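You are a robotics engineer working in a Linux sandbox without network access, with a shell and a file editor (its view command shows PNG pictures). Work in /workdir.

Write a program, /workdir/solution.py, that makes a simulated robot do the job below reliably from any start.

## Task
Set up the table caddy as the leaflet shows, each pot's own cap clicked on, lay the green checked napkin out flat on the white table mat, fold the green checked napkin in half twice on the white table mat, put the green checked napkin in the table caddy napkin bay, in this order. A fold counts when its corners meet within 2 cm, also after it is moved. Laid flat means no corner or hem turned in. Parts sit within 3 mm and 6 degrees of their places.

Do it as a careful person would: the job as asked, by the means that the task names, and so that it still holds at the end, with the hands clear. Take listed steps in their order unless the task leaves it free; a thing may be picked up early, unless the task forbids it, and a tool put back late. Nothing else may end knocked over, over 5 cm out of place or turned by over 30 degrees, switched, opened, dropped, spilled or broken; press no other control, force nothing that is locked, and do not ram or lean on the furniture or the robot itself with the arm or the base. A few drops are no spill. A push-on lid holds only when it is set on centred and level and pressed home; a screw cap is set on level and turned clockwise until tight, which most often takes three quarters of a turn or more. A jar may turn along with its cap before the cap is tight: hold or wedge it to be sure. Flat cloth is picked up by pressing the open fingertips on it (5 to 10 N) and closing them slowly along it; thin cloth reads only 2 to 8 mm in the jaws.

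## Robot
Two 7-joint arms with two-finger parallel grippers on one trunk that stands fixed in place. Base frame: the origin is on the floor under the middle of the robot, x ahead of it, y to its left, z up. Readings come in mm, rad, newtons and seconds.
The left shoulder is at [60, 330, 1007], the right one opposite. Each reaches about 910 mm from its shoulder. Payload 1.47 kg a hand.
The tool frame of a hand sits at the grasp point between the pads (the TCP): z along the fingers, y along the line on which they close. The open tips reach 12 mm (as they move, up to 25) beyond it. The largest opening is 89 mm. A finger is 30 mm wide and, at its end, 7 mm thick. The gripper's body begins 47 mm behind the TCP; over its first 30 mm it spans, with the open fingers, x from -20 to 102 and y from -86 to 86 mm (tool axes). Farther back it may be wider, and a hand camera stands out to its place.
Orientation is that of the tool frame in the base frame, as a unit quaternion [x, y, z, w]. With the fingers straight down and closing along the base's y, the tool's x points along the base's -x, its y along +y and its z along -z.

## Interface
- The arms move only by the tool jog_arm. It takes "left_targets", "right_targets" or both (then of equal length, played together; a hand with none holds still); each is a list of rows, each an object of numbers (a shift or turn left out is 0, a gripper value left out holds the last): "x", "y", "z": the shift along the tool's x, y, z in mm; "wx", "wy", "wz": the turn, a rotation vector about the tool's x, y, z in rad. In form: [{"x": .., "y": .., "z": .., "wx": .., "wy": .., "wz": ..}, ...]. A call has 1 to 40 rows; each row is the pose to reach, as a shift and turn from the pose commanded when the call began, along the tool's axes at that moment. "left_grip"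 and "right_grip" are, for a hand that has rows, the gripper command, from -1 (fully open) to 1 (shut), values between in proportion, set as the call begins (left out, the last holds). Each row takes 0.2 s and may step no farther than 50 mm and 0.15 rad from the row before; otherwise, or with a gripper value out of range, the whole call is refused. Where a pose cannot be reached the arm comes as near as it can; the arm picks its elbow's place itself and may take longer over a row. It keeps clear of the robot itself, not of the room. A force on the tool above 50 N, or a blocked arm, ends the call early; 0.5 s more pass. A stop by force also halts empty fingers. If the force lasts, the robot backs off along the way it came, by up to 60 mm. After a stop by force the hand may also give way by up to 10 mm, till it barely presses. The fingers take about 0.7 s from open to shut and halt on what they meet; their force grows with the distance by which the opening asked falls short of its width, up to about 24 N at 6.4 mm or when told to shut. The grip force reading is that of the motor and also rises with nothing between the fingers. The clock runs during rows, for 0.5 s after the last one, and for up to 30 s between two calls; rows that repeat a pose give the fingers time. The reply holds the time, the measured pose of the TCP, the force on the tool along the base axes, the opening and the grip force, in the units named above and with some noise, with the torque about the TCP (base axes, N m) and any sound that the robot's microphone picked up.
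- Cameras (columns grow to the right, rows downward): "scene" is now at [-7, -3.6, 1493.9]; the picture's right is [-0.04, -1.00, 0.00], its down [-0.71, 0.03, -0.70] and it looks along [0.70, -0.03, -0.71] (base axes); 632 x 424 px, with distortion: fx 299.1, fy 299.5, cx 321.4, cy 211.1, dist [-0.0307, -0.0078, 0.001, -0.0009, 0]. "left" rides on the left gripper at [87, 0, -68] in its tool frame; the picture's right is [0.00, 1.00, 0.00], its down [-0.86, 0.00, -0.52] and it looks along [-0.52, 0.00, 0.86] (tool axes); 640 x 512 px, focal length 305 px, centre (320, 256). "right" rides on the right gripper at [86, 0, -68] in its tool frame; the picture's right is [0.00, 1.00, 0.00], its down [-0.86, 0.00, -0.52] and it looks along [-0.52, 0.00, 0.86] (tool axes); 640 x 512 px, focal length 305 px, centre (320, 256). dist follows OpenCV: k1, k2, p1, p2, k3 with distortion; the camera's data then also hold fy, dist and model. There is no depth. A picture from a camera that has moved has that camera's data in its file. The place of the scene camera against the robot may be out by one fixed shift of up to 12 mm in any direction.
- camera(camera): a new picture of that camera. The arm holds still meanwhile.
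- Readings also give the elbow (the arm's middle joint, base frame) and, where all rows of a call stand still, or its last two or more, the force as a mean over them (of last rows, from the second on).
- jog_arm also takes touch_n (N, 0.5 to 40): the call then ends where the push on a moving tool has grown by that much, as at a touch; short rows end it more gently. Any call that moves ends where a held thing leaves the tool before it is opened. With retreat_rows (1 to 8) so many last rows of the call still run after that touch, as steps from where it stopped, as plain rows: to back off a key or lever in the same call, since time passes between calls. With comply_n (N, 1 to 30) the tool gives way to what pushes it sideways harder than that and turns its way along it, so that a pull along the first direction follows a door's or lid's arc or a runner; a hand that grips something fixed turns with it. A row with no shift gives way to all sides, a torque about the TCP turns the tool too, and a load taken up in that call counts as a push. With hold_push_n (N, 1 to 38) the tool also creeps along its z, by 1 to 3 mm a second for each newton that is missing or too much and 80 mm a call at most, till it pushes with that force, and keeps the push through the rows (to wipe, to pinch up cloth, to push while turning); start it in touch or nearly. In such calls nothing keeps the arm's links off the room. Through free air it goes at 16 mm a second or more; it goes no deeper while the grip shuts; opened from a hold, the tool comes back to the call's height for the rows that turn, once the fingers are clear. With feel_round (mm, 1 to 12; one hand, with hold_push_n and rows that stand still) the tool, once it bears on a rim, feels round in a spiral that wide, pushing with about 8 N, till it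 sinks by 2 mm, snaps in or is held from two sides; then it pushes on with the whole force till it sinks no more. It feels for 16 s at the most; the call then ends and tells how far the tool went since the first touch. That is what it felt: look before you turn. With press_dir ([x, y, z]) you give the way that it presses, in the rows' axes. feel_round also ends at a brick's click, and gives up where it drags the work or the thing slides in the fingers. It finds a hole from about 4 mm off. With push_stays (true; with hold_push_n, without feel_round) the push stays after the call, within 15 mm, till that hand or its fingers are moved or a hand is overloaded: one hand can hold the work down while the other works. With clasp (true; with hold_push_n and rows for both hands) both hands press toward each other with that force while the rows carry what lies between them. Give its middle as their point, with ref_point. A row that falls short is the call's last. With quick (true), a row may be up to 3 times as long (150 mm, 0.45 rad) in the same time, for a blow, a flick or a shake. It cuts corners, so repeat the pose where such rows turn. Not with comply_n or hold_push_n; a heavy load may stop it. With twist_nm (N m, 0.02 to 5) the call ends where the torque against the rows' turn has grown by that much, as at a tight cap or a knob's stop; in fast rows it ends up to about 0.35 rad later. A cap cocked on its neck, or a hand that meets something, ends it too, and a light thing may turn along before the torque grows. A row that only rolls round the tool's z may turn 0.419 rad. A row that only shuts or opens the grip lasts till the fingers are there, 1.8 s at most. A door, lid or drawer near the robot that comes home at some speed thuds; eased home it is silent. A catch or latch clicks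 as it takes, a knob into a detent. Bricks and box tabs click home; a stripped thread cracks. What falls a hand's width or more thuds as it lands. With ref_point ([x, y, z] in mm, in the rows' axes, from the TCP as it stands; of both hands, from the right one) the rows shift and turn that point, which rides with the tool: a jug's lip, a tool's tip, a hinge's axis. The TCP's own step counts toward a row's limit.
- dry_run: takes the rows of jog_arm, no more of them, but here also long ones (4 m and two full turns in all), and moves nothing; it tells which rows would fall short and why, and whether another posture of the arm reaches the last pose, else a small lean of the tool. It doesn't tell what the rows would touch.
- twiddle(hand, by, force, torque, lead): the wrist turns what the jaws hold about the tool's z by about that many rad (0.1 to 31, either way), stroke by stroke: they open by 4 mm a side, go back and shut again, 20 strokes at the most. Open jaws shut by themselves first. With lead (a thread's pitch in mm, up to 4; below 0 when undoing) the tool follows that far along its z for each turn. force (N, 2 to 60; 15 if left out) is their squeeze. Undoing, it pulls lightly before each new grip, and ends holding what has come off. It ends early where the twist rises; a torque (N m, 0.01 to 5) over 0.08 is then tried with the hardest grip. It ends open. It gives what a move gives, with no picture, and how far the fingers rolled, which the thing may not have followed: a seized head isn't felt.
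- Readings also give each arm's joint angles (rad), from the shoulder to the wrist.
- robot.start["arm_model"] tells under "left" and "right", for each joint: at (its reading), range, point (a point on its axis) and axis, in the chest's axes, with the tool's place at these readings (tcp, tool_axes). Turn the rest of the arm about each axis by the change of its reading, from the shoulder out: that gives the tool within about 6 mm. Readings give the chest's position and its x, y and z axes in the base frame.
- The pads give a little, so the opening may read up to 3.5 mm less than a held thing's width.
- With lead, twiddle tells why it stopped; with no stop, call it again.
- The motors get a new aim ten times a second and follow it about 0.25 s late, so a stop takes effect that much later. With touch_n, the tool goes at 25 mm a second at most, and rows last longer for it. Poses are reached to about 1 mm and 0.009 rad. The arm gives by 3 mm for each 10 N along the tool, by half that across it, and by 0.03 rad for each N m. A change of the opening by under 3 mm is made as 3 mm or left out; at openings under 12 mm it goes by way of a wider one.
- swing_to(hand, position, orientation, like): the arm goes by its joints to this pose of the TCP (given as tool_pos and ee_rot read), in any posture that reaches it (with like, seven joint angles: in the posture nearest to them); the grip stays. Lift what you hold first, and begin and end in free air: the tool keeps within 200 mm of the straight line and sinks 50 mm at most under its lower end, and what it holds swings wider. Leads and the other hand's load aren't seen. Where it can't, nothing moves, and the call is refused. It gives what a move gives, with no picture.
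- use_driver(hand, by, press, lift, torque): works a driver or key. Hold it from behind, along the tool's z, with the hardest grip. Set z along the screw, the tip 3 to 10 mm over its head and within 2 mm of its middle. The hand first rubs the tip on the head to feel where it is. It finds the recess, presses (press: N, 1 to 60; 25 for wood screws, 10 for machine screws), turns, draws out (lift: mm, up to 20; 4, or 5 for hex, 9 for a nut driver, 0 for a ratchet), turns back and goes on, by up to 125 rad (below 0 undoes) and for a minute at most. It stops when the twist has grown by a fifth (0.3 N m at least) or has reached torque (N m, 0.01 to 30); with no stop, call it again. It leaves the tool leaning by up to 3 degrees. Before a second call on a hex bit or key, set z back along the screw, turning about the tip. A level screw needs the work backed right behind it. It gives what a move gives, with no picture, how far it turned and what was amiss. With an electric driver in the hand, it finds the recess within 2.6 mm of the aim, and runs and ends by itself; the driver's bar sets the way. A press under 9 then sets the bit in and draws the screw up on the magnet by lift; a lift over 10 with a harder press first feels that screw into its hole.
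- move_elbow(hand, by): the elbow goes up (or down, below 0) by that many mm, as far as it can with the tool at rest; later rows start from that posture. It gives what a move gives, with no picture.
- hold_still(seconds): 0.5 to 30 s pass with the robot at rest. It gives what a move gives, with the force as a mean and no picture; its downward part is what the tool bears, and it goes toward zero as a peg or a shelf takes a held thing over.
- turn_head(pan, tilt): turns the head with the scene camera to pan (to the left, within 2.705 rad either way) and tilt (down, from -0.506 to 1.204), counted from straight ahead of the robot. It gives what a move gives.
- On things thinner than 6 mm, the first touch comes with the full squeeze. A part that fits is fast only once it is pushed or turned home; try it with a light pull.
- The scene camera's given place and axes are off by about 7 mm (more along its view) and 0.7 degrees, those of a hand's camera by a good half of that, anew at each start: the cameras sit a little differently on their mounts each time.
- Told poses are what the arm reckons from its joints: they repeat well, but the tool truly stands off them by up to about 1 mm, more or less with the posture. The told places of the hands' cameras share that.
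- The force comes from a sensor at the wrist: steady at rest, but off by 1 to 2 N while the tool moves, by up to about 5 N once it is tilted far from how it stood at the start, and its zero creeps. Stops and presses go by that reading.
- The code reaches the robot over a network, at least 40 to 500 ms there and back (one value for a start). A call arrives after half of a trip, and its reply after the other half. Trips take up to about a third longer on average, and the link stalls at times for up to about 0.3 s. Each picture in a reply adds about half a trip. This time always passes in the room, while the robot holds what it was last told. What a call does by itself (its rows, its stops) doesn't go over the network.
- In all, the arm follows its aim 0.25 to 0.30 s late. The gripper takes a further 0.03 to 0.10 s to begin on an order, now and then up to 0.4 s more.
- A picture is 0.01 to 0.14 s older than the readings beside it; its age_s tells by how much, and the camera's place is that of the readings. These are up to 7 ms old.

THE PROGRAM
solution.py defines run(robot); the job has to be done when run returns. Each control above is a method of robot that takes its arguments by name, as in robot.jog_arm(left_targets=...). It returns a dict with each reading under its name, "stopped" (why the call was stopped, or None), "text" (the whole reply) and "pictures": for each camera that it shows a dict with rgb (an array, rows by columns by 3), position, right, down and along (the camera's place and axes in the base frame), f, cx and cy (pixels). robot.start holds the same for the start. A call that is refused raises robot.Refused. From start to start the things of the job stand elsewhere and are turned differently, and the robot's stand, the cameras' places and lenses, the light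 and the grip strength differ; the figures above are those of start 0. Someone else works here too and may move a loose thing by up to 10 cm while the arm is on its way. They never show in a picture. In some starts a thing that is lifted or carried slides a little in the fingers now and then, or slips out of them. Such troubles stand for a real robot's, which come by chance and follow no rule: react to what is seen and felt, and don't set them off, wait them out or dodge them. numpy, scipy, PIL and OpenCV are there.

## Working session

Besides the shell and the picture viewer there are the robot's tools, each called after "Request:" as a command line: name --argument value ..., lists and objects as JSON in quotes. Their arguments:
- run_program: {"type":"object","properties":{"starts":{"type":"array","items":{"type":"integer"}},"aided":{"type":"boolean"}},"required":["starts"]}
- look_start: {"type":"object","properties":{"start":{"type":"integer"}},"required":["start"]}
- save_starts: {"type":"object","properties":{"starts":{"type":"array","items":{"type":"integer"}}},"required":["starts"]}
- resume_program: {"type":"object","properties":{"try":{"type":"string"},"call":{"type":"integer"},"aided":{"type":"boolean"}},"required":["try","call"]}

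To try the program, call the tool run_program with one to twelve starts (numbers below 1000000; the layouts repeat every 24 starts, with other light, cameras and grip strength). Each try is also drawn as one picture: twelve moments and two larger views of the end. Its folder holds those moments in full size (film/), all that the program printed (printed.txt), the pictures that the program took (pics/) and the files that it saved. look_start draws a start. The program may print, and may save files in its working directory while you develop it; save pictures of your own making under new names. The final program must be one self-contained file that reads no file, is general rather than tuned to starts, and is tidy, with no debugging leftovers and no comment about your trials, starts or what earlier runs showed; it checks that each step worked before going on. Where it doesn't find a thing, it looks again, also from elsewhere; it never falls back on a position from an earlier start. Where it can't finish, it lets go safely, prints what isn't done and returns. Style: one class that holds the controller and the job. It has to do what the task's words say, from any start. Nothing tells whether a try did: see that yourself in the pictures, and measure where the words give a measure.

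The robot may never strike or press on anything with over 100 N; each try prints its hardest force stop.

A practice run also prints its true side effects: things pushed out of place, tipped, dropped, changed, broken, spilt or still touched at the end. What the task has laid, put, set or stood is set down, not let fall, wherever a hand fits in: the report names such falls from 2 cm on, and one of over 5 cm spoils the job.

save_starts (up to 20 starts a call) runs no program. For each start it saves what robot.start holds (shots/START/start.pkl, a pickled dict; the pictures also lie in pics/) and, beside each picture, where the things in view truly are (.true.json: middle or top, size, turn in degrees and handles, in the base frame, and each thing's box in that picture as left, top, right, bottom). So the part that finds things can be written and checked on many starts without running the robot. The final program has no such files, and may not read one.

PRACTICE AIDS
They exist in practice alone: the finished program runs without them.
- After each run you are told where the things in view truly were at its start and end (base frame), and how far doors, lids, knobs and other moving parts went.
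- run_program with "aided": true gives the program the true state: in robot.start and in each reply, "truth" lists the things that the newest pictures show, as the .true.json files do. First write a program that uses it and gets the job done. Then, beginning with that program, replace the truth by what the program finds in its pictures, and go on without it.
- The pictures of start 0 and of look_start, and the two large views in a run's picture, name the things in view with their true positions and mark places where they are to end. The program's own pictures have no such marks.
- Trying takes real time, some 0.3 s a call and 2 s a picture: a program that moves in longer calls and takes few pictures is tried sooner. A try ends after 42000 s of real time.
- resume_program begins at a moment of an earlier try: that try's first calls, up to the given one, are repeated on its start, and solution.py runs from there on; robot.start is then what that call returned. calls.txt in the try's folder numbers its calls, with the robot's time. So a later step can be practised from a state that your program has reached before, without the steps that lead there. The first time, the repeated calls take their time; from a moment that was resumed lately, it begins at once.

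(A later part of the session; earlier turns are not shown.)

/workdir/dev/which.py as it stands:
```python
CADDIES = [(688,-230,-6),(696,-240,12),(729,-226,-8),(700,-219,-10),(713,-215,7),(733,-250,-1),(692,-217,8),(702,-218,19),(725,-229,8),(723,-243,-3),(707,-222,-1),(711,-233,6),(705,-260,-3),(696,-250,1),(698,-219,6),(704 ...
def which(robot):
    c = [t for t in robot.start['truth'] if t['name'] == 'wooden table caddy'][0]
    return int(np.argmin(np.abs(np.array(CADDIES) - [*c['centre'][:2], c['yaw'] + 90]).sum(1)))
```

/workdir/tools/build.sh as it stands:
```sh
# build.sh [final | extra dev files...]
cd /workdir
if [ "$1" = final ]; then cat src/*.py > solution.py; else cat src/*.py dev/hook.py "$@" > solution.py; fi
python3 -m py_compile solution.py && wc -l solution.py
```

```bash
cd /workdir && cat src/g_napkin.py src/z_job.py
```

```text
    # ------------------------------------------------------------------ laying the napkin flat

    def lane(self):
        """The y of the flat napkin's middle: as near the mat's as the caddy leaves room for."""
        middle, inward = self.caddy
        side = max((middle + depth * toward(inward) + 107 * toward(inward + 90))[1] for depth in (-40, 242))
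        return max(self.mat[1] + 5, side + HALF + 12)

    def take_tip(self, outline):
        """Lift the napkin with the left hand by the likeliest corner that it reaches, else by an inner point."""
        tips, inner = self.tips(outline), self.inner_point(outline)
        if self.loose_end is not None:
            tips.sort(key=lambda tip: gap(tip[0], self.loose_end))
        self.loose_end = None
        inside, opening = (32, PEEL_OPENING) if self.layered else (17.5, PINCH_OPENING)
        spots = [(tip - inside * toward(way), way - 30) for tip, way in tips] + [(inner, heading(inner - SHOULDER[LEFT][:2]))]
        self.park(RIGHT)
        for xy, yaw in spots:
            if xy[0] > self.edge + 20 and 0 < xy[1] < 430 and self.leans(LEFT, xy, yaw):
                self.pinch({LEFT: (xy, yaw)}, opening)
                return self.move({LEFT: [pose(xy - 45 * toward(yaw + 30), 900, self.at(LEFT)[3])]})
        raise RuntimeError('the napkin is out of reach')

    def trail(self, twist):
        """Trail the napkin from the left hand over the mat, like a kite. Returns its outline and its tail."""
        x, y = self.mat - (75, 0)
        self.move({LEFT: [pose((x, y + dy), z, yaw + twist) for dy, z, yaw in
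                          ((-150, 1180, 65), (-120, 1140, 65), (20, 1080, 65), (295, 770, 60))]})
        self.check_cloth([LEFT])
        _, outline = self.see_napkin(self.mat + (-55, 35))
        return outline, outline[np.linalg.norm(outline - self.at(LEFT)[:2], axis=1).argmax()]

    def open_out(self, outline, tail):
        """Hold the kite's far hem too and lay the napkin down away from the robot, which bares a second corner."""
        along = unit(self.walk(outline, tail, 90) - self.walk(outline, tail, 20))
        self.pinch({RIGHT: (self.walk(outline, tail, 88) + 15 * toward(heading(along) + 90), heading(along))}, 50)
        y, yaws = self.mat[1] + 60, (30, 10)
        self.carry_cloth([[moved(self.at(h), (-15, 0, 120)) for h in HANDS], self.abreast(610, y, 1050, 290, yaws)])
        apart = self.stretch(420) - 8
        self.carry_cloth([self.abreast(self.edge + dx, y + dy, z, apart, yaws) for dx, dy, z in
                          ((-25, 0, 1010), (-25, 0, 950), (95, 0, 890), (275, 10, 805), (325, 10, 795))], 38)
        self.move({RIGHT: [moved(self.at(RIGHT), (-25, -10, 60))]}, 60, wait=1)

    def take_second_corner(self):
        _, outline = self.see_napkin(self.mat + (-25, 15))
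        corner = outline[outline[:, 0].argmin()]
        if abs(gap(corner, self.at(LEFT)) - 300) > 80:
            raise RuntimeError('no second corner is bare')
        hem = heading(self.walk(outline, corner, -110) - self.walk(outline, corner, -20))
        self.pinch({RIGHT: (corner + 12 * toward(hem) + 23 * toward(hem - 90), hem)})
        self.hold_up({LEFT: (-60, -20, 150), RIGHT: (20, -60, 150)})

    def hold_up(self, lifts):
        """Lift the napkin by two corners and check by the hem between them that they are neighbours."""
        self.carry_cloth([[moved(self.at(h), lifts[h]) for h in HANDS], self.abreast(700, self.lane() + 25, 1085, 260, (90, 90))])
        if not 270 < self.stretch(350) < 340:
            raise RuntimeError('the napkin is not held by two neighbouring corners')

    def take_two_corners(self, outline):
        """Work a crumpled or folded napkin into both hands. The tail of a kite is always a corner."""
        twists = []
        for _ in range(10):
            if not self.holds_cloth(LEFT):
                self.take_tip(outline)
                twists = [0, 25]
            outline, tail = self.trail(twists.pop(0))
            length = gap(tail, self.at(LEFT))
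            try:
                if length > NAPKIN + 7:
                    self.open_out(outline, tail)
                    return self.take_second_corner()
            except RuntimeError as trouble:
                if not (self.holds_cloth(LEFT) and twists):
                    raise
                print('Trouble:', trouble)
            if length > NAPKIN - 33 and twists:
                self.withdraw(RIGHT)
                self.move({LEFT: [pose(self.mat + (-75, 150), 1120, 65)]})
            else:
                self.withdraw(LEFT)
                self.loose_end, self.layered = tail, length <= NAPKIN + 7
        raise RuntimeError('the napkin would not open')

    def lies_across(self, outline):
        """Whether the napkin lies as a rectangle, open or folded once, with its whole width across the table."""
        near, far = self.extremes(outline)
        return self.is_rectangle(outline) and min(near[0, 1] - near[1, 1], far[0, 1] - far[1, 1]) > NAPKIN - 70

    def take_far_corners(self, pic, outline):
        """Lift a napkin that lies across the table by the far corners of its top layer."""
        near, far = self.corners(pic, outline)[0]
        across, surplus = unit(far[0] - far[1]), far[:, 0].max() - self.edge - 245
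        if surplus > 15:
            sides = {h: far[i] + 0.45 * (near[i] - far[i]) - 25 * SIDE[h] * across for i, h in enumerate(HANDS)}
            self.slide({h: (xy, xy - (surplus, 0)) for h, xy in sides.items()}, 0, {h: 0 for h in HANDS})
            self.park(LEFT)
            pic, outline = self.see_napkin((self.edge + 150, self.lane()))
            if not self.lies_across(outline):
                raise RuntimeError('the napkin has rucked up')
            far = self.corners(pic, outline)[0][1]
            across = unit(far[0] - far[1])
        self.pinch({h: (far[i] - 29 * toward(heading(across) - 90) - 19 * SIDE[h] * across, heading(across))
                    for i, h in enumerate(HANDS)}, 40)
        self.hold_up({h: (-40, 0, 150) for h in HANDS})

    def lay_toward_robot(self):
        """Lay the napkin down from two held corners and let these hang off the table's edge, where they straighten."""
        apart = gap(self.at(LEFT), self.at(RIGHT)) - 5

        def poses(*way):
            return [self.abreast(self.edge + dx, self.lane() + np.interp(dx, (0, 300), (-4, 25)), z, apart, (90, 90))
                    for dx, z in way]

        self.carry_cloth(poses((375, 1070), (372, 1052)), 25)
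        self.carry_cloth(poses((255, 1000), (20, 775), (-10, 756)), 35)
        self.move(dict(zip(HANDS, zip(*poses((-38, 765), (-33, 830), (92, 900))))), 36, 30, wait=1)
        self.park(LEFT)

    def pull_onto_mat(self):
        far = self.extremes(self.see_napkin((self.edge + 150, self.lane()))[1])[1]
        if gap(*far) < HALF:
            raise RuntimeError('the napkin did not spread')
        across = unit(far[0] - far[1])
        ahead = toward(heading(across) - 90)
        goal = np.array([self.mat[0] - MAT / 2 + NAPKIN - 17, min(self.lane() + 8, self.mat[1] + 23)])
        half = gap(*far) / 2 - 22.5
        self.slide({h: (corner - 24 * (ahead + SIDE[h] * across), goal + (0, SIDE[h] * half))
                    for h, corner in zip(HANDS, far)}, 14, {h: 14 for h in HANDS})
        self.park(LEFT)

    def fetch(self, outline):
        """Bring the napkin to the mat with the right hand; from the bay, by the top one of its loose corners."""
        spot, yaw = self.inner_point(outline), self.caddy[1]
        sides = np.array([toward(yaw), toward(yaw + 90)])
        if np.abs(sides @ (spot - self.bay())).max() < BAY / 2:
            inside = (outline - self.bay()) @ sides.T
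            corner = inside[(inside @ (-1, 1)).argmax()]
            spot = self.bay() + np.clip(corner + (15, -33), (-76, -55), (76, 55)) @ sides
        self.pinch({RIGHT: (spot, yaw)}, PEEL_OPENING)
        self.lay_down(RIGHT)

    def lay_flat(self):
        """Lift the napkin by two corners, from wherever it lies, and lay it out on the mat."""
        if self.mat is None:
            self.find_mat()
        pic, outline = self.see_napkin(self.mat + (0, 200))
        if self.inner_point(outline)[1] < 0:
            self.fetch(outline)
            pic, outline = self.see_napkin(self.mat + (-80, 0))
        if self.lies_across(outline) and self.relays < 4:
            self.relays += 1
            self.take_far_corners(pic, outline)
        else:
            self.relays = 0
            self.take_two_corners(outline)
        self.layered = True
        self.lay_toward_robot()
        self.pull_onto_mat()
        self.inspect((self.mat[0], self.lane()), NAPKIN, NAPKIN, 18, 8.5)
        if np.abs(self.napkin - self.mat).max() > MAT / 2 + 20:
            raise RuntimeError('the napkin is not on the mat')

    # ------------------------------------------------------------------ folding it and putting it away

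    def fold_once(self):
        """Lift the napkin by the middles of its sides, so that it hangs doubled, and lay it down so."""
        sides = self.napkin.mean(0)
        across = unit(sides[0] - sides[1])
        self.pinch({h: (side - 20 * SIDE[h] * across + (2 + 3.5 * SIDE[h], 0), heading(across))
                    for h, side in zip(HANDS, sides)})
        apart = gap(self.at(LEFT), self.at(RIGHT))

        def poses(*way):
            return [[moved(q, (0, 0, 0, 0, lean)) for q in self.abreast(self.mat[0] + dx, self.lane() + 10, z, apart, (90, 90))]
                    for dx, z, lean in way]

        self.carry_cloth([[raised(self.at(h), 150) for h in HANDS]]
                         + poses((65, 915, 0), (55, 880, 0), (-55, 790, 30), (-145, 750, 30)), 28, 625)
        self.move(dict(zip(HANDS, zip(*poses((-180, 775, 30), (-185, 830, 30), (-115, 900, 0))))), 30, 25, wait=1)
        self.park(LEFT)

    def turn_strip(self, y):
        """Slide the once folded napkin round till its right end points at the robot."""
        left, right = self.napkin.mean(0)
        start, goal = (left + right) / 2, np.array([self.edge + HALF + 25, y])
        half, way = gap(left, right) / 2 - 32, heading(left - right)
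        paths = {LEFT: [], RIGHT: []}
        for share in np.linspace(0, 1, 10):
            middle = start + (goal - start) * (min(share * 4, 1), share) + (0, 35 * np.sin(np.pi * share))
            yaw = way * (1 - share)
            for hand, lean in ((LEFT, min(77 * share, 35) * toward(yaw)), (RIGHT, (0, 25))):
                paths[hand].append(self.standing(middle + SIDE[hand] * half * toward(yaw), yaw, lean))
        self.drag(paths)
        self.park(LEFT)

    def hang_over_edge(self, y):
        """Slide the strip till its near end hangs a little over the table's edge, square to it."""
        near, far = self.napkin
        across = unit(near[0] - near[1])
        half = gap(*near) / 2 - 22
        self.slide({h: (near[i] + 42 * unit(far[i] - near[i]) - 22 * SIDE[h] * across,
                        (self.edge - HEM_OVERHANG + 42, y + SIDE[h] * half)) for i, h in enumerate(HANDS)},
                   0, {h: SIDE[h] * 90 for h in HANDS})
        self.park(LEFT)

    def fold_again(self):
        """Carry the strip's near corners, which hang over the table's edge, onto the far ones."""
        near, far = self.napkin
        styles = {h: (SPLAY[h], SIDE[h] * 90) for h in HANDS}
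        self.scoop({h: (near[i][1] - 17 * SIDE[h], *styles[h]) for i, h in enumerate(HANDS)})
        ends = {h: np.array([far[i][0] - TAB_FALL, self.at(h)[1] + far[1][1] - near[1][1], TABLE + 20]) for i, h in enumerate(HANDS)}
        tilt = next((t for t in range(10, SCOOP_TILT) if all(
            self.posture(h, self.slanted(h, ends[h] + (12, 0, 0), t, *styles[h]))[0] < 622 for h in HANDS)), SCOOP_TILT)
        paths = {h: [self.slanted(h, ends[h] + (self.at(h)[:3] - ends[h]) * (1 - share, 1 - share, 0) + height * UP,
                                  SCOOP_TILT + (tilt - SCOOP_TILT) * min(share / 0.6, 1), *styles[h])
                     for share, height in ((0.12, 40), (0.36, 110), (0.54, 112), (0.88, 36), (1, 0))] for h in HANDS}
        self.move(paths, step=22, span=None)
        self.check_cloth(HANDS)
        self.move({h: [moved(paths[h][-1], shift) for shift in ((8, 0, 10), (12, 0, 45), (-30, 0, 110))] for h in HANDS},
                  24, 20, None, wait=2)
        self.park(LEFT)

    def lift_folded(self):
        """Slide the twice folded napkin to the table's edge and lift it there by its crease."""
        near = self.napkin[0]
        grasp, y = near.mean(0) + 42 * toward(heading(near[0] - near[1]) - 90), self.lane() - 35
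        self.slide({RIGHT: (grasp, (self.edge - CREASE_OVERHANG + 42, y))}, 0, {RIGHT: -90})
        self.inspect((self.edge + 80, y), HALF, HALF)
        self.scoop({RIGHT: (self.napkin[..., 1].mean(), SPLAY[RIGHT], 90)})
        self.move({RIGHT: self.crease_path((58, 832, 25), (123, 927, 0))}, step=25, span=635)

    def crease_path(self, *way):
        """Poses for the hand that holds the crease, each by its distance from the table's edge, height and tilt."""
        return [self.slanted(RIGHT, (self.edge + dx, self.at(RIGHT)[1], z), tilt, SPLAY[RIGHT], 90) for dx, z, tilt in way]

    def settle_fold(self):
        """Let the twice folded napkin hang from its crease, which evens its layers, and lay it back."""
        self.lift_folded()
        self.move({RIGHT: self.crease_path((255, 920, 25), (240, 882, 28), (150, 825, 38), (70, 763, 45))}, step=25, span=635)
        self.move({RIGHT: self.crease_path((45, 785, 45), (35, 870, 40))}, 30, 25, 635, wait=2)

    def fold_twice(self):
        y = self.lane() - 35
        self.fold_once()
        self.inspect((self.mat[0] - 70, self.lane()), NAPKIN, HALF, 16, 18)
        self.turn_strip(y)
        self.inspect((self.edge + 190, y), HALF, NAPKIN)
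        self.hang_over_edge(y)
        self.inspect((self.edge + 150, y), HALF, NAPKIN)
        self.fold_again()
        try:
            self.check_fold(*self.inspect((self.edge + 200, y), HALF, HALF), TABLE + 5, HALF + 10, 17.5)
        except RuntimeError as trouble:
            print('Trouble:', trouble)
            self.inspect((self.edge + 200, y), HALF, HALF)
            self.settle_fold()
            self.check_fold(*self.inspect((self.edge + 130, y), HALF, HALF), TABLE + 5, HALF + 14, 19)

    def over_bay(self, offset, z, tilt):
        """The right hand's pose that far left of the bay's middle, with the crease that it holds along the bay's side."""
        inward = self.caddy[1]
        return self.slanted(RIGHT, np.r_[self.bay() + offset * toward(inward + 90), z], -tilt, SPLAY[RIGHT], 90, inward - 90)

    def trail_into_bay(self):
        """Draw the hanging napkin over the mat and the caddy's side, so that it comes to lie flat in the bay."""
        self.move({RIGHT: [self.over_bay(*way) for way in ((240, 975, 20), (270, 925, 25), (250, 895, 25), (170, 860, 25),
                                                           (90, 815, 28), (20, 790, 28), (-56, 768, 28))]}, step=25, span=635)
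        self.check_cloth([RIGHT])
        self.move({RIGHT: [self.over_bay(-68, 795, 28), self.over_bay(-72, 880, 28)]}, 30, 25, 635, wait=2)

    def put_in_bay(self):
        """Trail the folded napkin by its crease over the caddy's side into the bay."""
        self.lift_folded()
        for offset, back in ((160, 115), (160, 200), (250, 115), (40, 30), (-150, 115)):
            self.move({RIGHT: [moved(self.over_bay(offset, 1000, 0), -back * toward(self.caddy[1]))]}, step=25, span=635)
            pic = self.look()
            if self.track_caddy(pic, 2) or self.find_caddy([pic], 3):
                break
        else:
            raise RuntimeError('the caddy was not found')
        self.trail_into_bay()
        pic, outline = self.inspect(self.bay(), HALF, HALF)
        self.check_fold(pic, outline, FLOOR + 6, HALF + 22, 21)
        if not (self.track_caddy(pic, 2) or self.find_caddy([pic], 3)):
            self.survey()
        sides = np.array([toward(self.caddy[1]), toward(self.caddy[1] + 90)])
        if np.abs((outline - self.bay()) @ sides.T).max() > BAY / 2 + 4:
            raise RuntimeError('the napkin is not inside its bay')

    # ------------------------------------------------------------------ the job

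    def let_go(self):
        """Set down what the hands hold and take them clear."""
        if self.carried and self.width(RIGHT) > 10:
            taken = self.carried[1]
            self.rise([RIGHT], 860)
            self.move({RIGHT: [pose(taken, 860, taken[3], taken[4:]), raised(taken, 18)]}, span=None)
            self.shift({RIGHT: -30 * UP}, 8, touch_n=4)
        self.carried = None
        for hand, other in (HANDS, HANDS[::-1]):
            if self.holds_cloth(hand) and self.at(hand)[2] > TABLE + 70:
                self.withdraw(other)
                self.lay_down(hand)
        self.shift({h: 0 * UP for h in HANDS}, grip=58)
        self.rise(HANDS, 880)
        self.park(LEFT)

    def attempt(self, step, tries, *args):
        """Do a step; if it goes wrong, let go and start it over from a new look."""
        troubles = []
        while len(troubles) < tries and sum('not found' in trouble for trouble in troubles) < 2:
            try:
                if troubles:
                    self.let_go()
                return step(*args)
            except RuntimeError as trouble:
                print('Trouble:', trouble)
                troubles.append(str(trouble))
        raise RuntimeError('giving up')

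    def set_up_caddy(self):
        self.park(LEFT)
        self.swing(RIGHT, self.view_from((660, -340, 1060), -70))
        self.attempt(self.survey, 2)
        if ('pot', 'white') in self.parts and ('pot', 'green') in self.parts:
            self.board_yaw = np.clip(heading(self.parts['pot', 'green'] - self.parts['pot', 'white']), -25, 25)
        for step in (self.put_pot, self.put_cap):
            for colour in COLOURS:
                self.attempt(step, 7, colour)
        self.park(RIGHT)

    def do_napkin(self):
        """Spread, fold and put away the napkin; whatever goes wrong, it is spread anew."""
        self.done = 1
        for step in (self.lay_flat, self.fold_twice, self.put_in_bay):
            step()
            self.done += 1

    def run(self):
        try:
            self.set_up_caddy()
            self.attempt(self.do_napkin, 8)
        except RuntimeError:
            print('Not done:', ', '.join(STEPS[self.done:]))
            with suppress(RuntimeError):
                self.attempt(self.let_go, 2)
        else:
            print('Done.')


def run(robot):
    CaddyJob(robot).run()
```

```bash
cd /workdir && cat src/f_cloth_hands.py src/e_cloth_sight.py
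```

```text
    # ------------------------------------------------------------------ handling cloth

    @staticmethod
    def standing(xy, yaw, lean):
        """The pose that stands the fingertips on the table."""
        q = pose(xy, TABLE + 1, yaw, lean)
        return raised(q, np.abs(attitude(q).as_matrix()[2, :2]) @ (15, 7))

    def leans(self, hand, xy, way, span=614):
        """The leans along a given way with which the fingers reach a place on the table, the least first."""
        return [lean for lean in sorted(range(-25, 58), key=abs)
                if self.posture(hand, self.standing(xy, way, lean * toward(way)))[0] < span]

    def least_lean(self, hand, xy, way):
        leans = self.leans(hand, xy, way) or self.leans(hand, xy, way, 620) or self.leans(hand, xy, way, 628)
        if not leans or xy[0] < self.edge + 5:
            raise RuntimeError('the napkin is out of reach')
        return leans[0]

    def hover(self, spots, opening):
        self.move({h: [raised(q, 85), raised(q, 14)] for h, q in spots.items()}, opening, span=640)

    def press_on(self, hands, force):
        """Stand the hands' fingertips on the cloth under them. Returns the options that keep up the push."""
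        for hand in hands:
            self.shift({hand: -40 * UP}, touch_n=3.5)
        push = {'hold_push_n': force, 'press_dir': unit(np.mean([self.press_down(h) for h in hands], axis=0)).tolist()}
        self.shift({h: 0 * UP for h in hands}, 3, **push)
        return push

    def pinch(self, spots, opening=PINCH_OPENING):
        """Pinch up the cloth at each hand's (place, yaw), in a ridge along that yaw."""
        poses = {}
        for hand, (xy, yaw) in spots.items():
            outward = heading(xy - SHOULDER[hand][:2])
            yaw = outward + np.clip(wrap(yaw - outward), -150, 150)
            poses[hand] = self.standing(xy, yaw, self.least_lean(hand, xy, yaw) * toward(yaw))
        self.hover(poses, opening)
        for hand in spots:
            self.shift({hand: 0 * UP}, grip=0, **self.press_on([hand], 7))
        self.shift({h: 25 * UP for h in spots}, 2, 0)
        self.check_cloth(spots)

    def holds_cloth(self, hand):
        return 0.8 <= self.width(hand) < 22

    def check_cloth(self, hands):
        if not all(self.holds_cloth(hand) for hand in hands):
            raise RuntimeError('the napkin is not in the fingers')

    def drag(self, paths):
        """Slide the cloth over the table under the fingertips."""
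        self.hover({h: path[0] for h, path in paths.items()}, 0)
        push = self.press_on(paths, 6)
        paths = {h: [raised(q, self.at(h)[2] - path[0][2]) for q in path[1:]] for h, path in paths.items()}
        self.move(paths, step=14, span=None, **push)
        self.rise(paths, TABLE + 85)

    def slide(self, ends, way, yaws):
        """Slide the cloth from one place to another under each hand, the fingers leaning a given way."""
        lean = max(self.least_lean(h, xy, way) for h in ends for xy in ends[h]) * toward(way)
        self.drag({h: [self.standing(xy, yaws[h], lean) for xy in ends[h]] for h in ends})

    @staticmethod
    def abreast(x, y, z, apart, yaws):
        """Poses for both hands side by side."""
        return [pose((x, y + SIDE[hand] * apart / 2), z, yaw) for hand, yaw in zip(HANDS, yaws)]

    def carry_cloth(self, pairs, step=48, span=605):
        """Take both hands, with the cloth in them, through pairs of poses."""
        self.move(dict(zip(HANDS, zip(*pairs))), step=step, span=span)
        self.check_cloth(HANDS)

    def stretch(self, most):
        """Draw the hands apart till the cloth is taut. Returns how far apart they are then."""
        between = self.at(LEFT)[:3] - self.at(RIGHT)[:3]
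        each = (most - np.linalg.norm(between)) / 2
        self.shift({h: SIDE[h] * each * unit(between) for h in HANDS}, int(each / 5), touch_n=3)
        self.check_cloth(HANDS)
        return gap(self.at(LEFT), self.at(RIGHT))

    def slanted(self, hand, place, tilt, splay, yaw, turn=0):
        """A pose whose pads keep a hem level and along y, the fingers tipped forward and splayed left; then turned."""
        return self.pose_of(hand, np.array(place, float), Rotation.from_euler('xyz', [splay, -tilt, turn], degrees=True)
                            * Rotation.from_euler('xz', [180, yaw], degrees=True))

    def scoop(self, places):
        """Take the hem that hangs over the table's edge by its faces, with each hand at its (y, splay, yaw)."""
        lower_tip = np.array(LOWER_TIP) + (self.edge, TABLE)
        paths = {}
        for hand, (y, splay, yaw) in sorted(places.items(), reverse=True):
            tips = lower_tip + SCOOP_OPENING / 2 * toward(SCOOP_TILT) + (4 - splay / 4) * toward(SCOOP_TILT - 90)
            paths[hand] = [self.slanted(hand, (x, y, z), SCOOP_TILT, splay, yaw) for x, z in tips]
            self.swing(hand, raised(paths[hand][0], 70), SCOOP_POSTURE[hand] + [0.6 + SIDE[hand] * np.radians(yaw)])
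        self.move({h: path[:1] for h, path in paths.items()}, SCOOP_OPENING, span=None)
        self.move({h: path[1:] for h, path in paths.items()}, step=12, span=None)
        self.shift({h: 0 * UP for h in places}, grip=0)
        self.check_cloth(places)

    def lay_down(self, hand):
        """Trail the cloth that hangs from one hand onto the mat and let go of it."""
        self.move({hand: [pose(self.at(hand), 1150, self.at(hand)[3])]
                   + [pose(self.mat + (dx, dy), z, 60) for dx, dy, z in
                      ((10, -115, 1190), (0, -90, 1130), (-50, 10, 1020), (-125, 160, 775))]})
        self.loose_end = self.at(hand)[:2] + (0, 50)
        self.withdraw(hand)

    # ------------------------------------------------------------------ finding the mat and the napkin

    def look_down(self, place):
        """A picture from over a place, or from as near to it as the right hand gets."""
        view = self.view_from(np.r_[np.clip(place, (560, -250), (700, 130)), 1130], 45)
        try:
            self.move({RIGHT: [view]}, WIDE, span=618)
        except RuntimeError:
            self.swing(RIGHT, view)
        return self.look()

    def find_mat(self):
        """Find the middle of the mat and, before it, the table's front edge."""
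        for place in ((660, 80), (700, -40), (600, 130)):
            pic = self.look_down(place)
            plan, shown = self.plan_view(pic, pic['log'], TABLE)
            red, green, blue = np.moveaxis(plan, 2, 0)
            shown &= green < red + 0.1
            wood, bright = np.percentile((blue - red)[shown], 20), np.percentile(green[shown], 90)
            white = (blue - red > wood + 0.3) & (green > bright - 0.45)
            size = int(MAT / CELL) | 1
            fits = cv2.blur((white - 0.5) * shown, (size, size), borderType=cv2.BORDER_CONSTANT)
            mat = GRID.reshape(-1, 2)[fits.argmax()]
            x, y = np.arange(-100, -12, 0.5) + mat[0] - MAT / 2, np.arange(-MAT / 2, MAT / 2, 4) + mat[1]
            points = np.stack(np.meshgrid(x, y, TABLE), -1)[:, :, 0]
            points = points[self.in_view(pic, points).all(1)]
            if fits.max() > 0.25 and len(points) > 10:
                steps = np.diff(gaussian_filter1d(self.sample(pic['log'], self.project(pic, points)), 2, axis=1), axis=1)
                self.mat, self.edge = mat, x[np.median(np.linalg.norm(steps, axis=2), axis=0).argmax()] + 0.25
                return
        raise RuntimeError('the mat was not found')

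    def green_outline(self, pic):
        """The rim of the largest green patch, anticlockwise, and the share of it that is hidden; or None."""
        plan, shown = self.plan_view(pic, pic['log'][..., 1] - pic['log'][..., 0], TABLE + 3)
        cap = self.slot(COLOURS.index('green'), 'cap') + 7 * UP
        behind = pic['eye'] + (cap - pic['eye']) * (TABLE - pic['eye'][2]) / (cap[2] - pic['eye'][2])
        for spot in np.linspace(cap, behind, 4):
            plan[np.linalg.norm(GRID - spot[:2], axis=2) < 26] = 0
        shown &= GRID[..., 0] > self.edge - 30
        if np.sum(shown & (plan > 0.12)) < 500:
            return None
        green = shown & (plan > max(np.percentile(plan[shown & (plan > 0.12)], 75) - 0.24, 0.025))
        green = cv2.morphologyEx(green.astype(np.uint8), cv2.MORPH_OPEN, np.ones((3, 3)))
        green = cv2.morphologyEx(green, cv2.MORPH_CLOSE, cv2.getStructuringElement(cv2.MORPH_ELLIPSE, (13, 13)))
        rim = max(cv2.findContours(green, cv2.RETR_EXTERNAL, cv2.CHAIN_APPROX_NONE)[0], key=cv2.contourArea)
        if cv2.contourArea(rim) * CELL ** 2 < 0.06 * NAPKIN ** 2:
            return None
        rows, columns = rim[:, 0, 1], rim[:, 0, 0]
        return GRID[rows, columns], 1 - cv2.erode(shown.astype(np.uint8), np.ones((5, 5)))[rows, columns].mean()

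    def see_napkin(self, place):
        """A picture of the whole napkin and its outline; looks from elsewhere if it isn't at the place."""
        others = [self.mat, self.mat + (0, 200), self.mat - (150, 0), self.bay()]
        best = None
        while True:
            pic = self.look_down(np.subtract(place, (20, 15)))
            found = self.green_outline(pic)
            if found and (best is None or found[1] < best[2]):
                first, best = best is None, (pic, *found)
                if first and found[1] > 0.2:
                    place = found[0].mean(0)
                    continue
            if best:
                return best[:2]
            if not others:
                raise RuntimeError('the napkin was not found')
            place = others.pop(0)

    @staticmethod
    def inner_point(outline):
        """A point well inside an outline."""
        middles = (outline + np.roll(outline, len(outline) // 2, axis=0))[::4] / 2
        return max(middles, key=lambda point: cv2.pointPolygonTest(outline.astype(np.float32), tuple(point), True))

    @staticmethod
    def walk(outline, start, distance):
        """The point of an outline that far from its point near start, anticlockwise if above 0."""
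        ahead = np.roll(outline, -np.argmin(np.linalg.norm(outline - start, axis=1)), axis=0)[::1 if distance > 0 else -1]
        return ahead[np.argmax(np.linalg.norm(ahead - start, axis=1) >= abs(distance))]

    def tips(self, outline):
        """The outline's tips as (place, direction they point in), the most promising first."""
        middle, found = outline.mean(0), []
        for tip in cv2.convexHull(outline.astype(np.float32))[:, 0].astype(float):
            out = tip - (self.walk(outline, tip, 45) + self.walk(outline, tip, -45)) / 2
            found.append((np.linalg.norm(out) + 0.1 * gap(tip, middle) + 8 * unit(out)[0], tip, heading(out)))
        found.sort(key=lambda entry: -entry[0])
        return [(tip, way) for i, (_, tip, way) in enumerate(found) if all(gap(tip, other) > 40 for _, other, _ in found[:i])]

    @staticmethod
    def extremes(outline):
        """An outline's outermost points: near and far, each left and right."""
        return outline[(outline @ np.array([[-1, -1, 1, 1], [1, -1, 1, -1]])).argmax(0)].reshape(2, 2, 2)

    def has_stripe(self, pic, hem, outward):
        """Whether a pale stripe of the check runs along outside the green at these points."""
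        offsets = np.arange(-42, 14.)
        points = hem[:, None] + offsets[:, None] * outward
        colours = np.median(self.sample(pic['log'], self.project(pic, np.dstack([points, np.full(points.shape[:2], TABLE + 2)]))), axis=0)
        stripe, band, beyond = colours[colours[offsets < -5, 0].argmax()], colours[offsets == 5][0], colours[-1]
        return np.abs(band - stripe).max() < min(0.17, np.abs(band - beyond).max())

    def corners(self, pic, outline):
        """A four-cornered outline's near and far corners, each left and right, and how far each is cut off."""
        box = cv2.boxPoints(cv2.minAreaRect(outline.astype(np.float32))).astype(float)
        box = box[np.argsort([heading(corner - box.mean(0)) for corner in box])]
        lines = []
        for a, b in zip(box, np.roll(box, -1, axis=0)):
            length, along = gap(a, b), unit(b - a)
            outward = np.array([along[1], -along[0]])
            s, d = (outline - a) @ along, (outline - a) @ outward
            steps = np.arange(22, length - 21, 3.)
            depth = median_filter([d[np.abs(s - step) < 2.5].max() for step in steps], 7) + CELL / 2
            stripe = STRIPE * self.has_stripe(pic, a + steps[:, None] * along + depth[:, None] * outward, outward)
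            for end in (steps < 80, steps > length - 80):
                slope, offset = np.polyfit(steps[end], depth[end], 1)
                normal = unit(outward - slope * along)
                lines.append((*normal, normal @ (a + offset * outward), stripe))
        pairs = np.roll(lines, 1, axis=0).reshape(4, 2, 4)
        green, whole = (np.linalg.solve(pairs[..., :2], pairs[..., 2:3] + k * pairs[..., 3:])[..., 0] for k in (0, 1))
        cut = np.linalg.norm(green[:, None] - outline, axis=2).min(1)
        return whole[[[3, 0], [2, 1]],], cut[[[3, 0], [2, 1]],]

    @staticmethod
    def is_rectangle(outline):
        short, long = sorted(cv2.minAreaRect(outline.astype(np.float32))[1])
        return short > 0.7 * HALF and cv2.contourArea(outline.astype(np.float32)) > 0.7 * short * long

    def inspect(self, place, width, length, slack=40, cut=40):
        """Find the corners of the napkin, which has to lie there as such a rectangle. Returns the picture and outline."""
        pic, outline = self.see_napkin(place)
        if self.is_rectangle(outline):
            self.napkin, cuts = self.corners(pic, outline)
            widths, lengths = (np.linalg.norm(np.diff(self.napkin, axis=axis), axis=2) for axis in (1, 0))
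            if max(np.abs(widths - width).max(), np.abs(lengths - length).max()) < slack and cuts.max() < cut:
                return pic, outline
        raise RuntimeError('the napkin does not lie as it should')

    def check_fold(self, pic, outline, z, longest, cut):
        """Check by the folded napkin's whole rim, pale stripes included, that no layer stands out or is tucked in."""
        plan, shown = self.plan_view(pic, pic['log'][..., 1] - pic['log'][..., 0], z)
        green = cv2.fillPoly(np.zeros(plan.shape, np.uint8), [np.rint((outline - GRID[0, 0]) / CELL).astype(np.int32)[:, ::-1]], 1)
        beyond = cv2.distanceTransform(1 - green, cv2.DIST_L2, 3) * CELL
        ground, stripe = np.median(plan[shown & (beyond > 14) & (beyond < 22)]), np.percentile(plan[green > 0], 12)
        whole = green | ((plan > (ground + stripe) / 2) & (beyond < 16))
        whole = cv2.morphologyEx(cv2.morphologyEx(whole, cv2.MORPH_CLOSE, np.ones((5, 5))), cv2.MORPH_OPEN, np.ones((3, 3)))
        rim = max(cv2.findContours(whole, cv2.RETR_EXTERNAL, cv2.CHAIN_APPROX_NONE)[0], key=cv2.contourArea)
        rim = rim[:, 0].astype(np.float32) * CELL
        box = cv2.minAreaRect(rim)
        cuts = np.linalg.norm(cv2.boxPoints(box)[:, None] - rim, axis=2).min(1)
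        if abs(min(box[1]) - HALF - 3) > 11 or max(box[1]) > longest or cuts.max() > cut:
            raise RuntimeError("the folded napkin's corners do not meet")
```

```bash
cd /workdir && bash tools/build.sh dev/which.py dev/c10.py && python3 -c "import ast;ast.parse(open('solution.py').read())" && wc -l solution.py
```

```text
1554 solution.py
1554 solution.py
```

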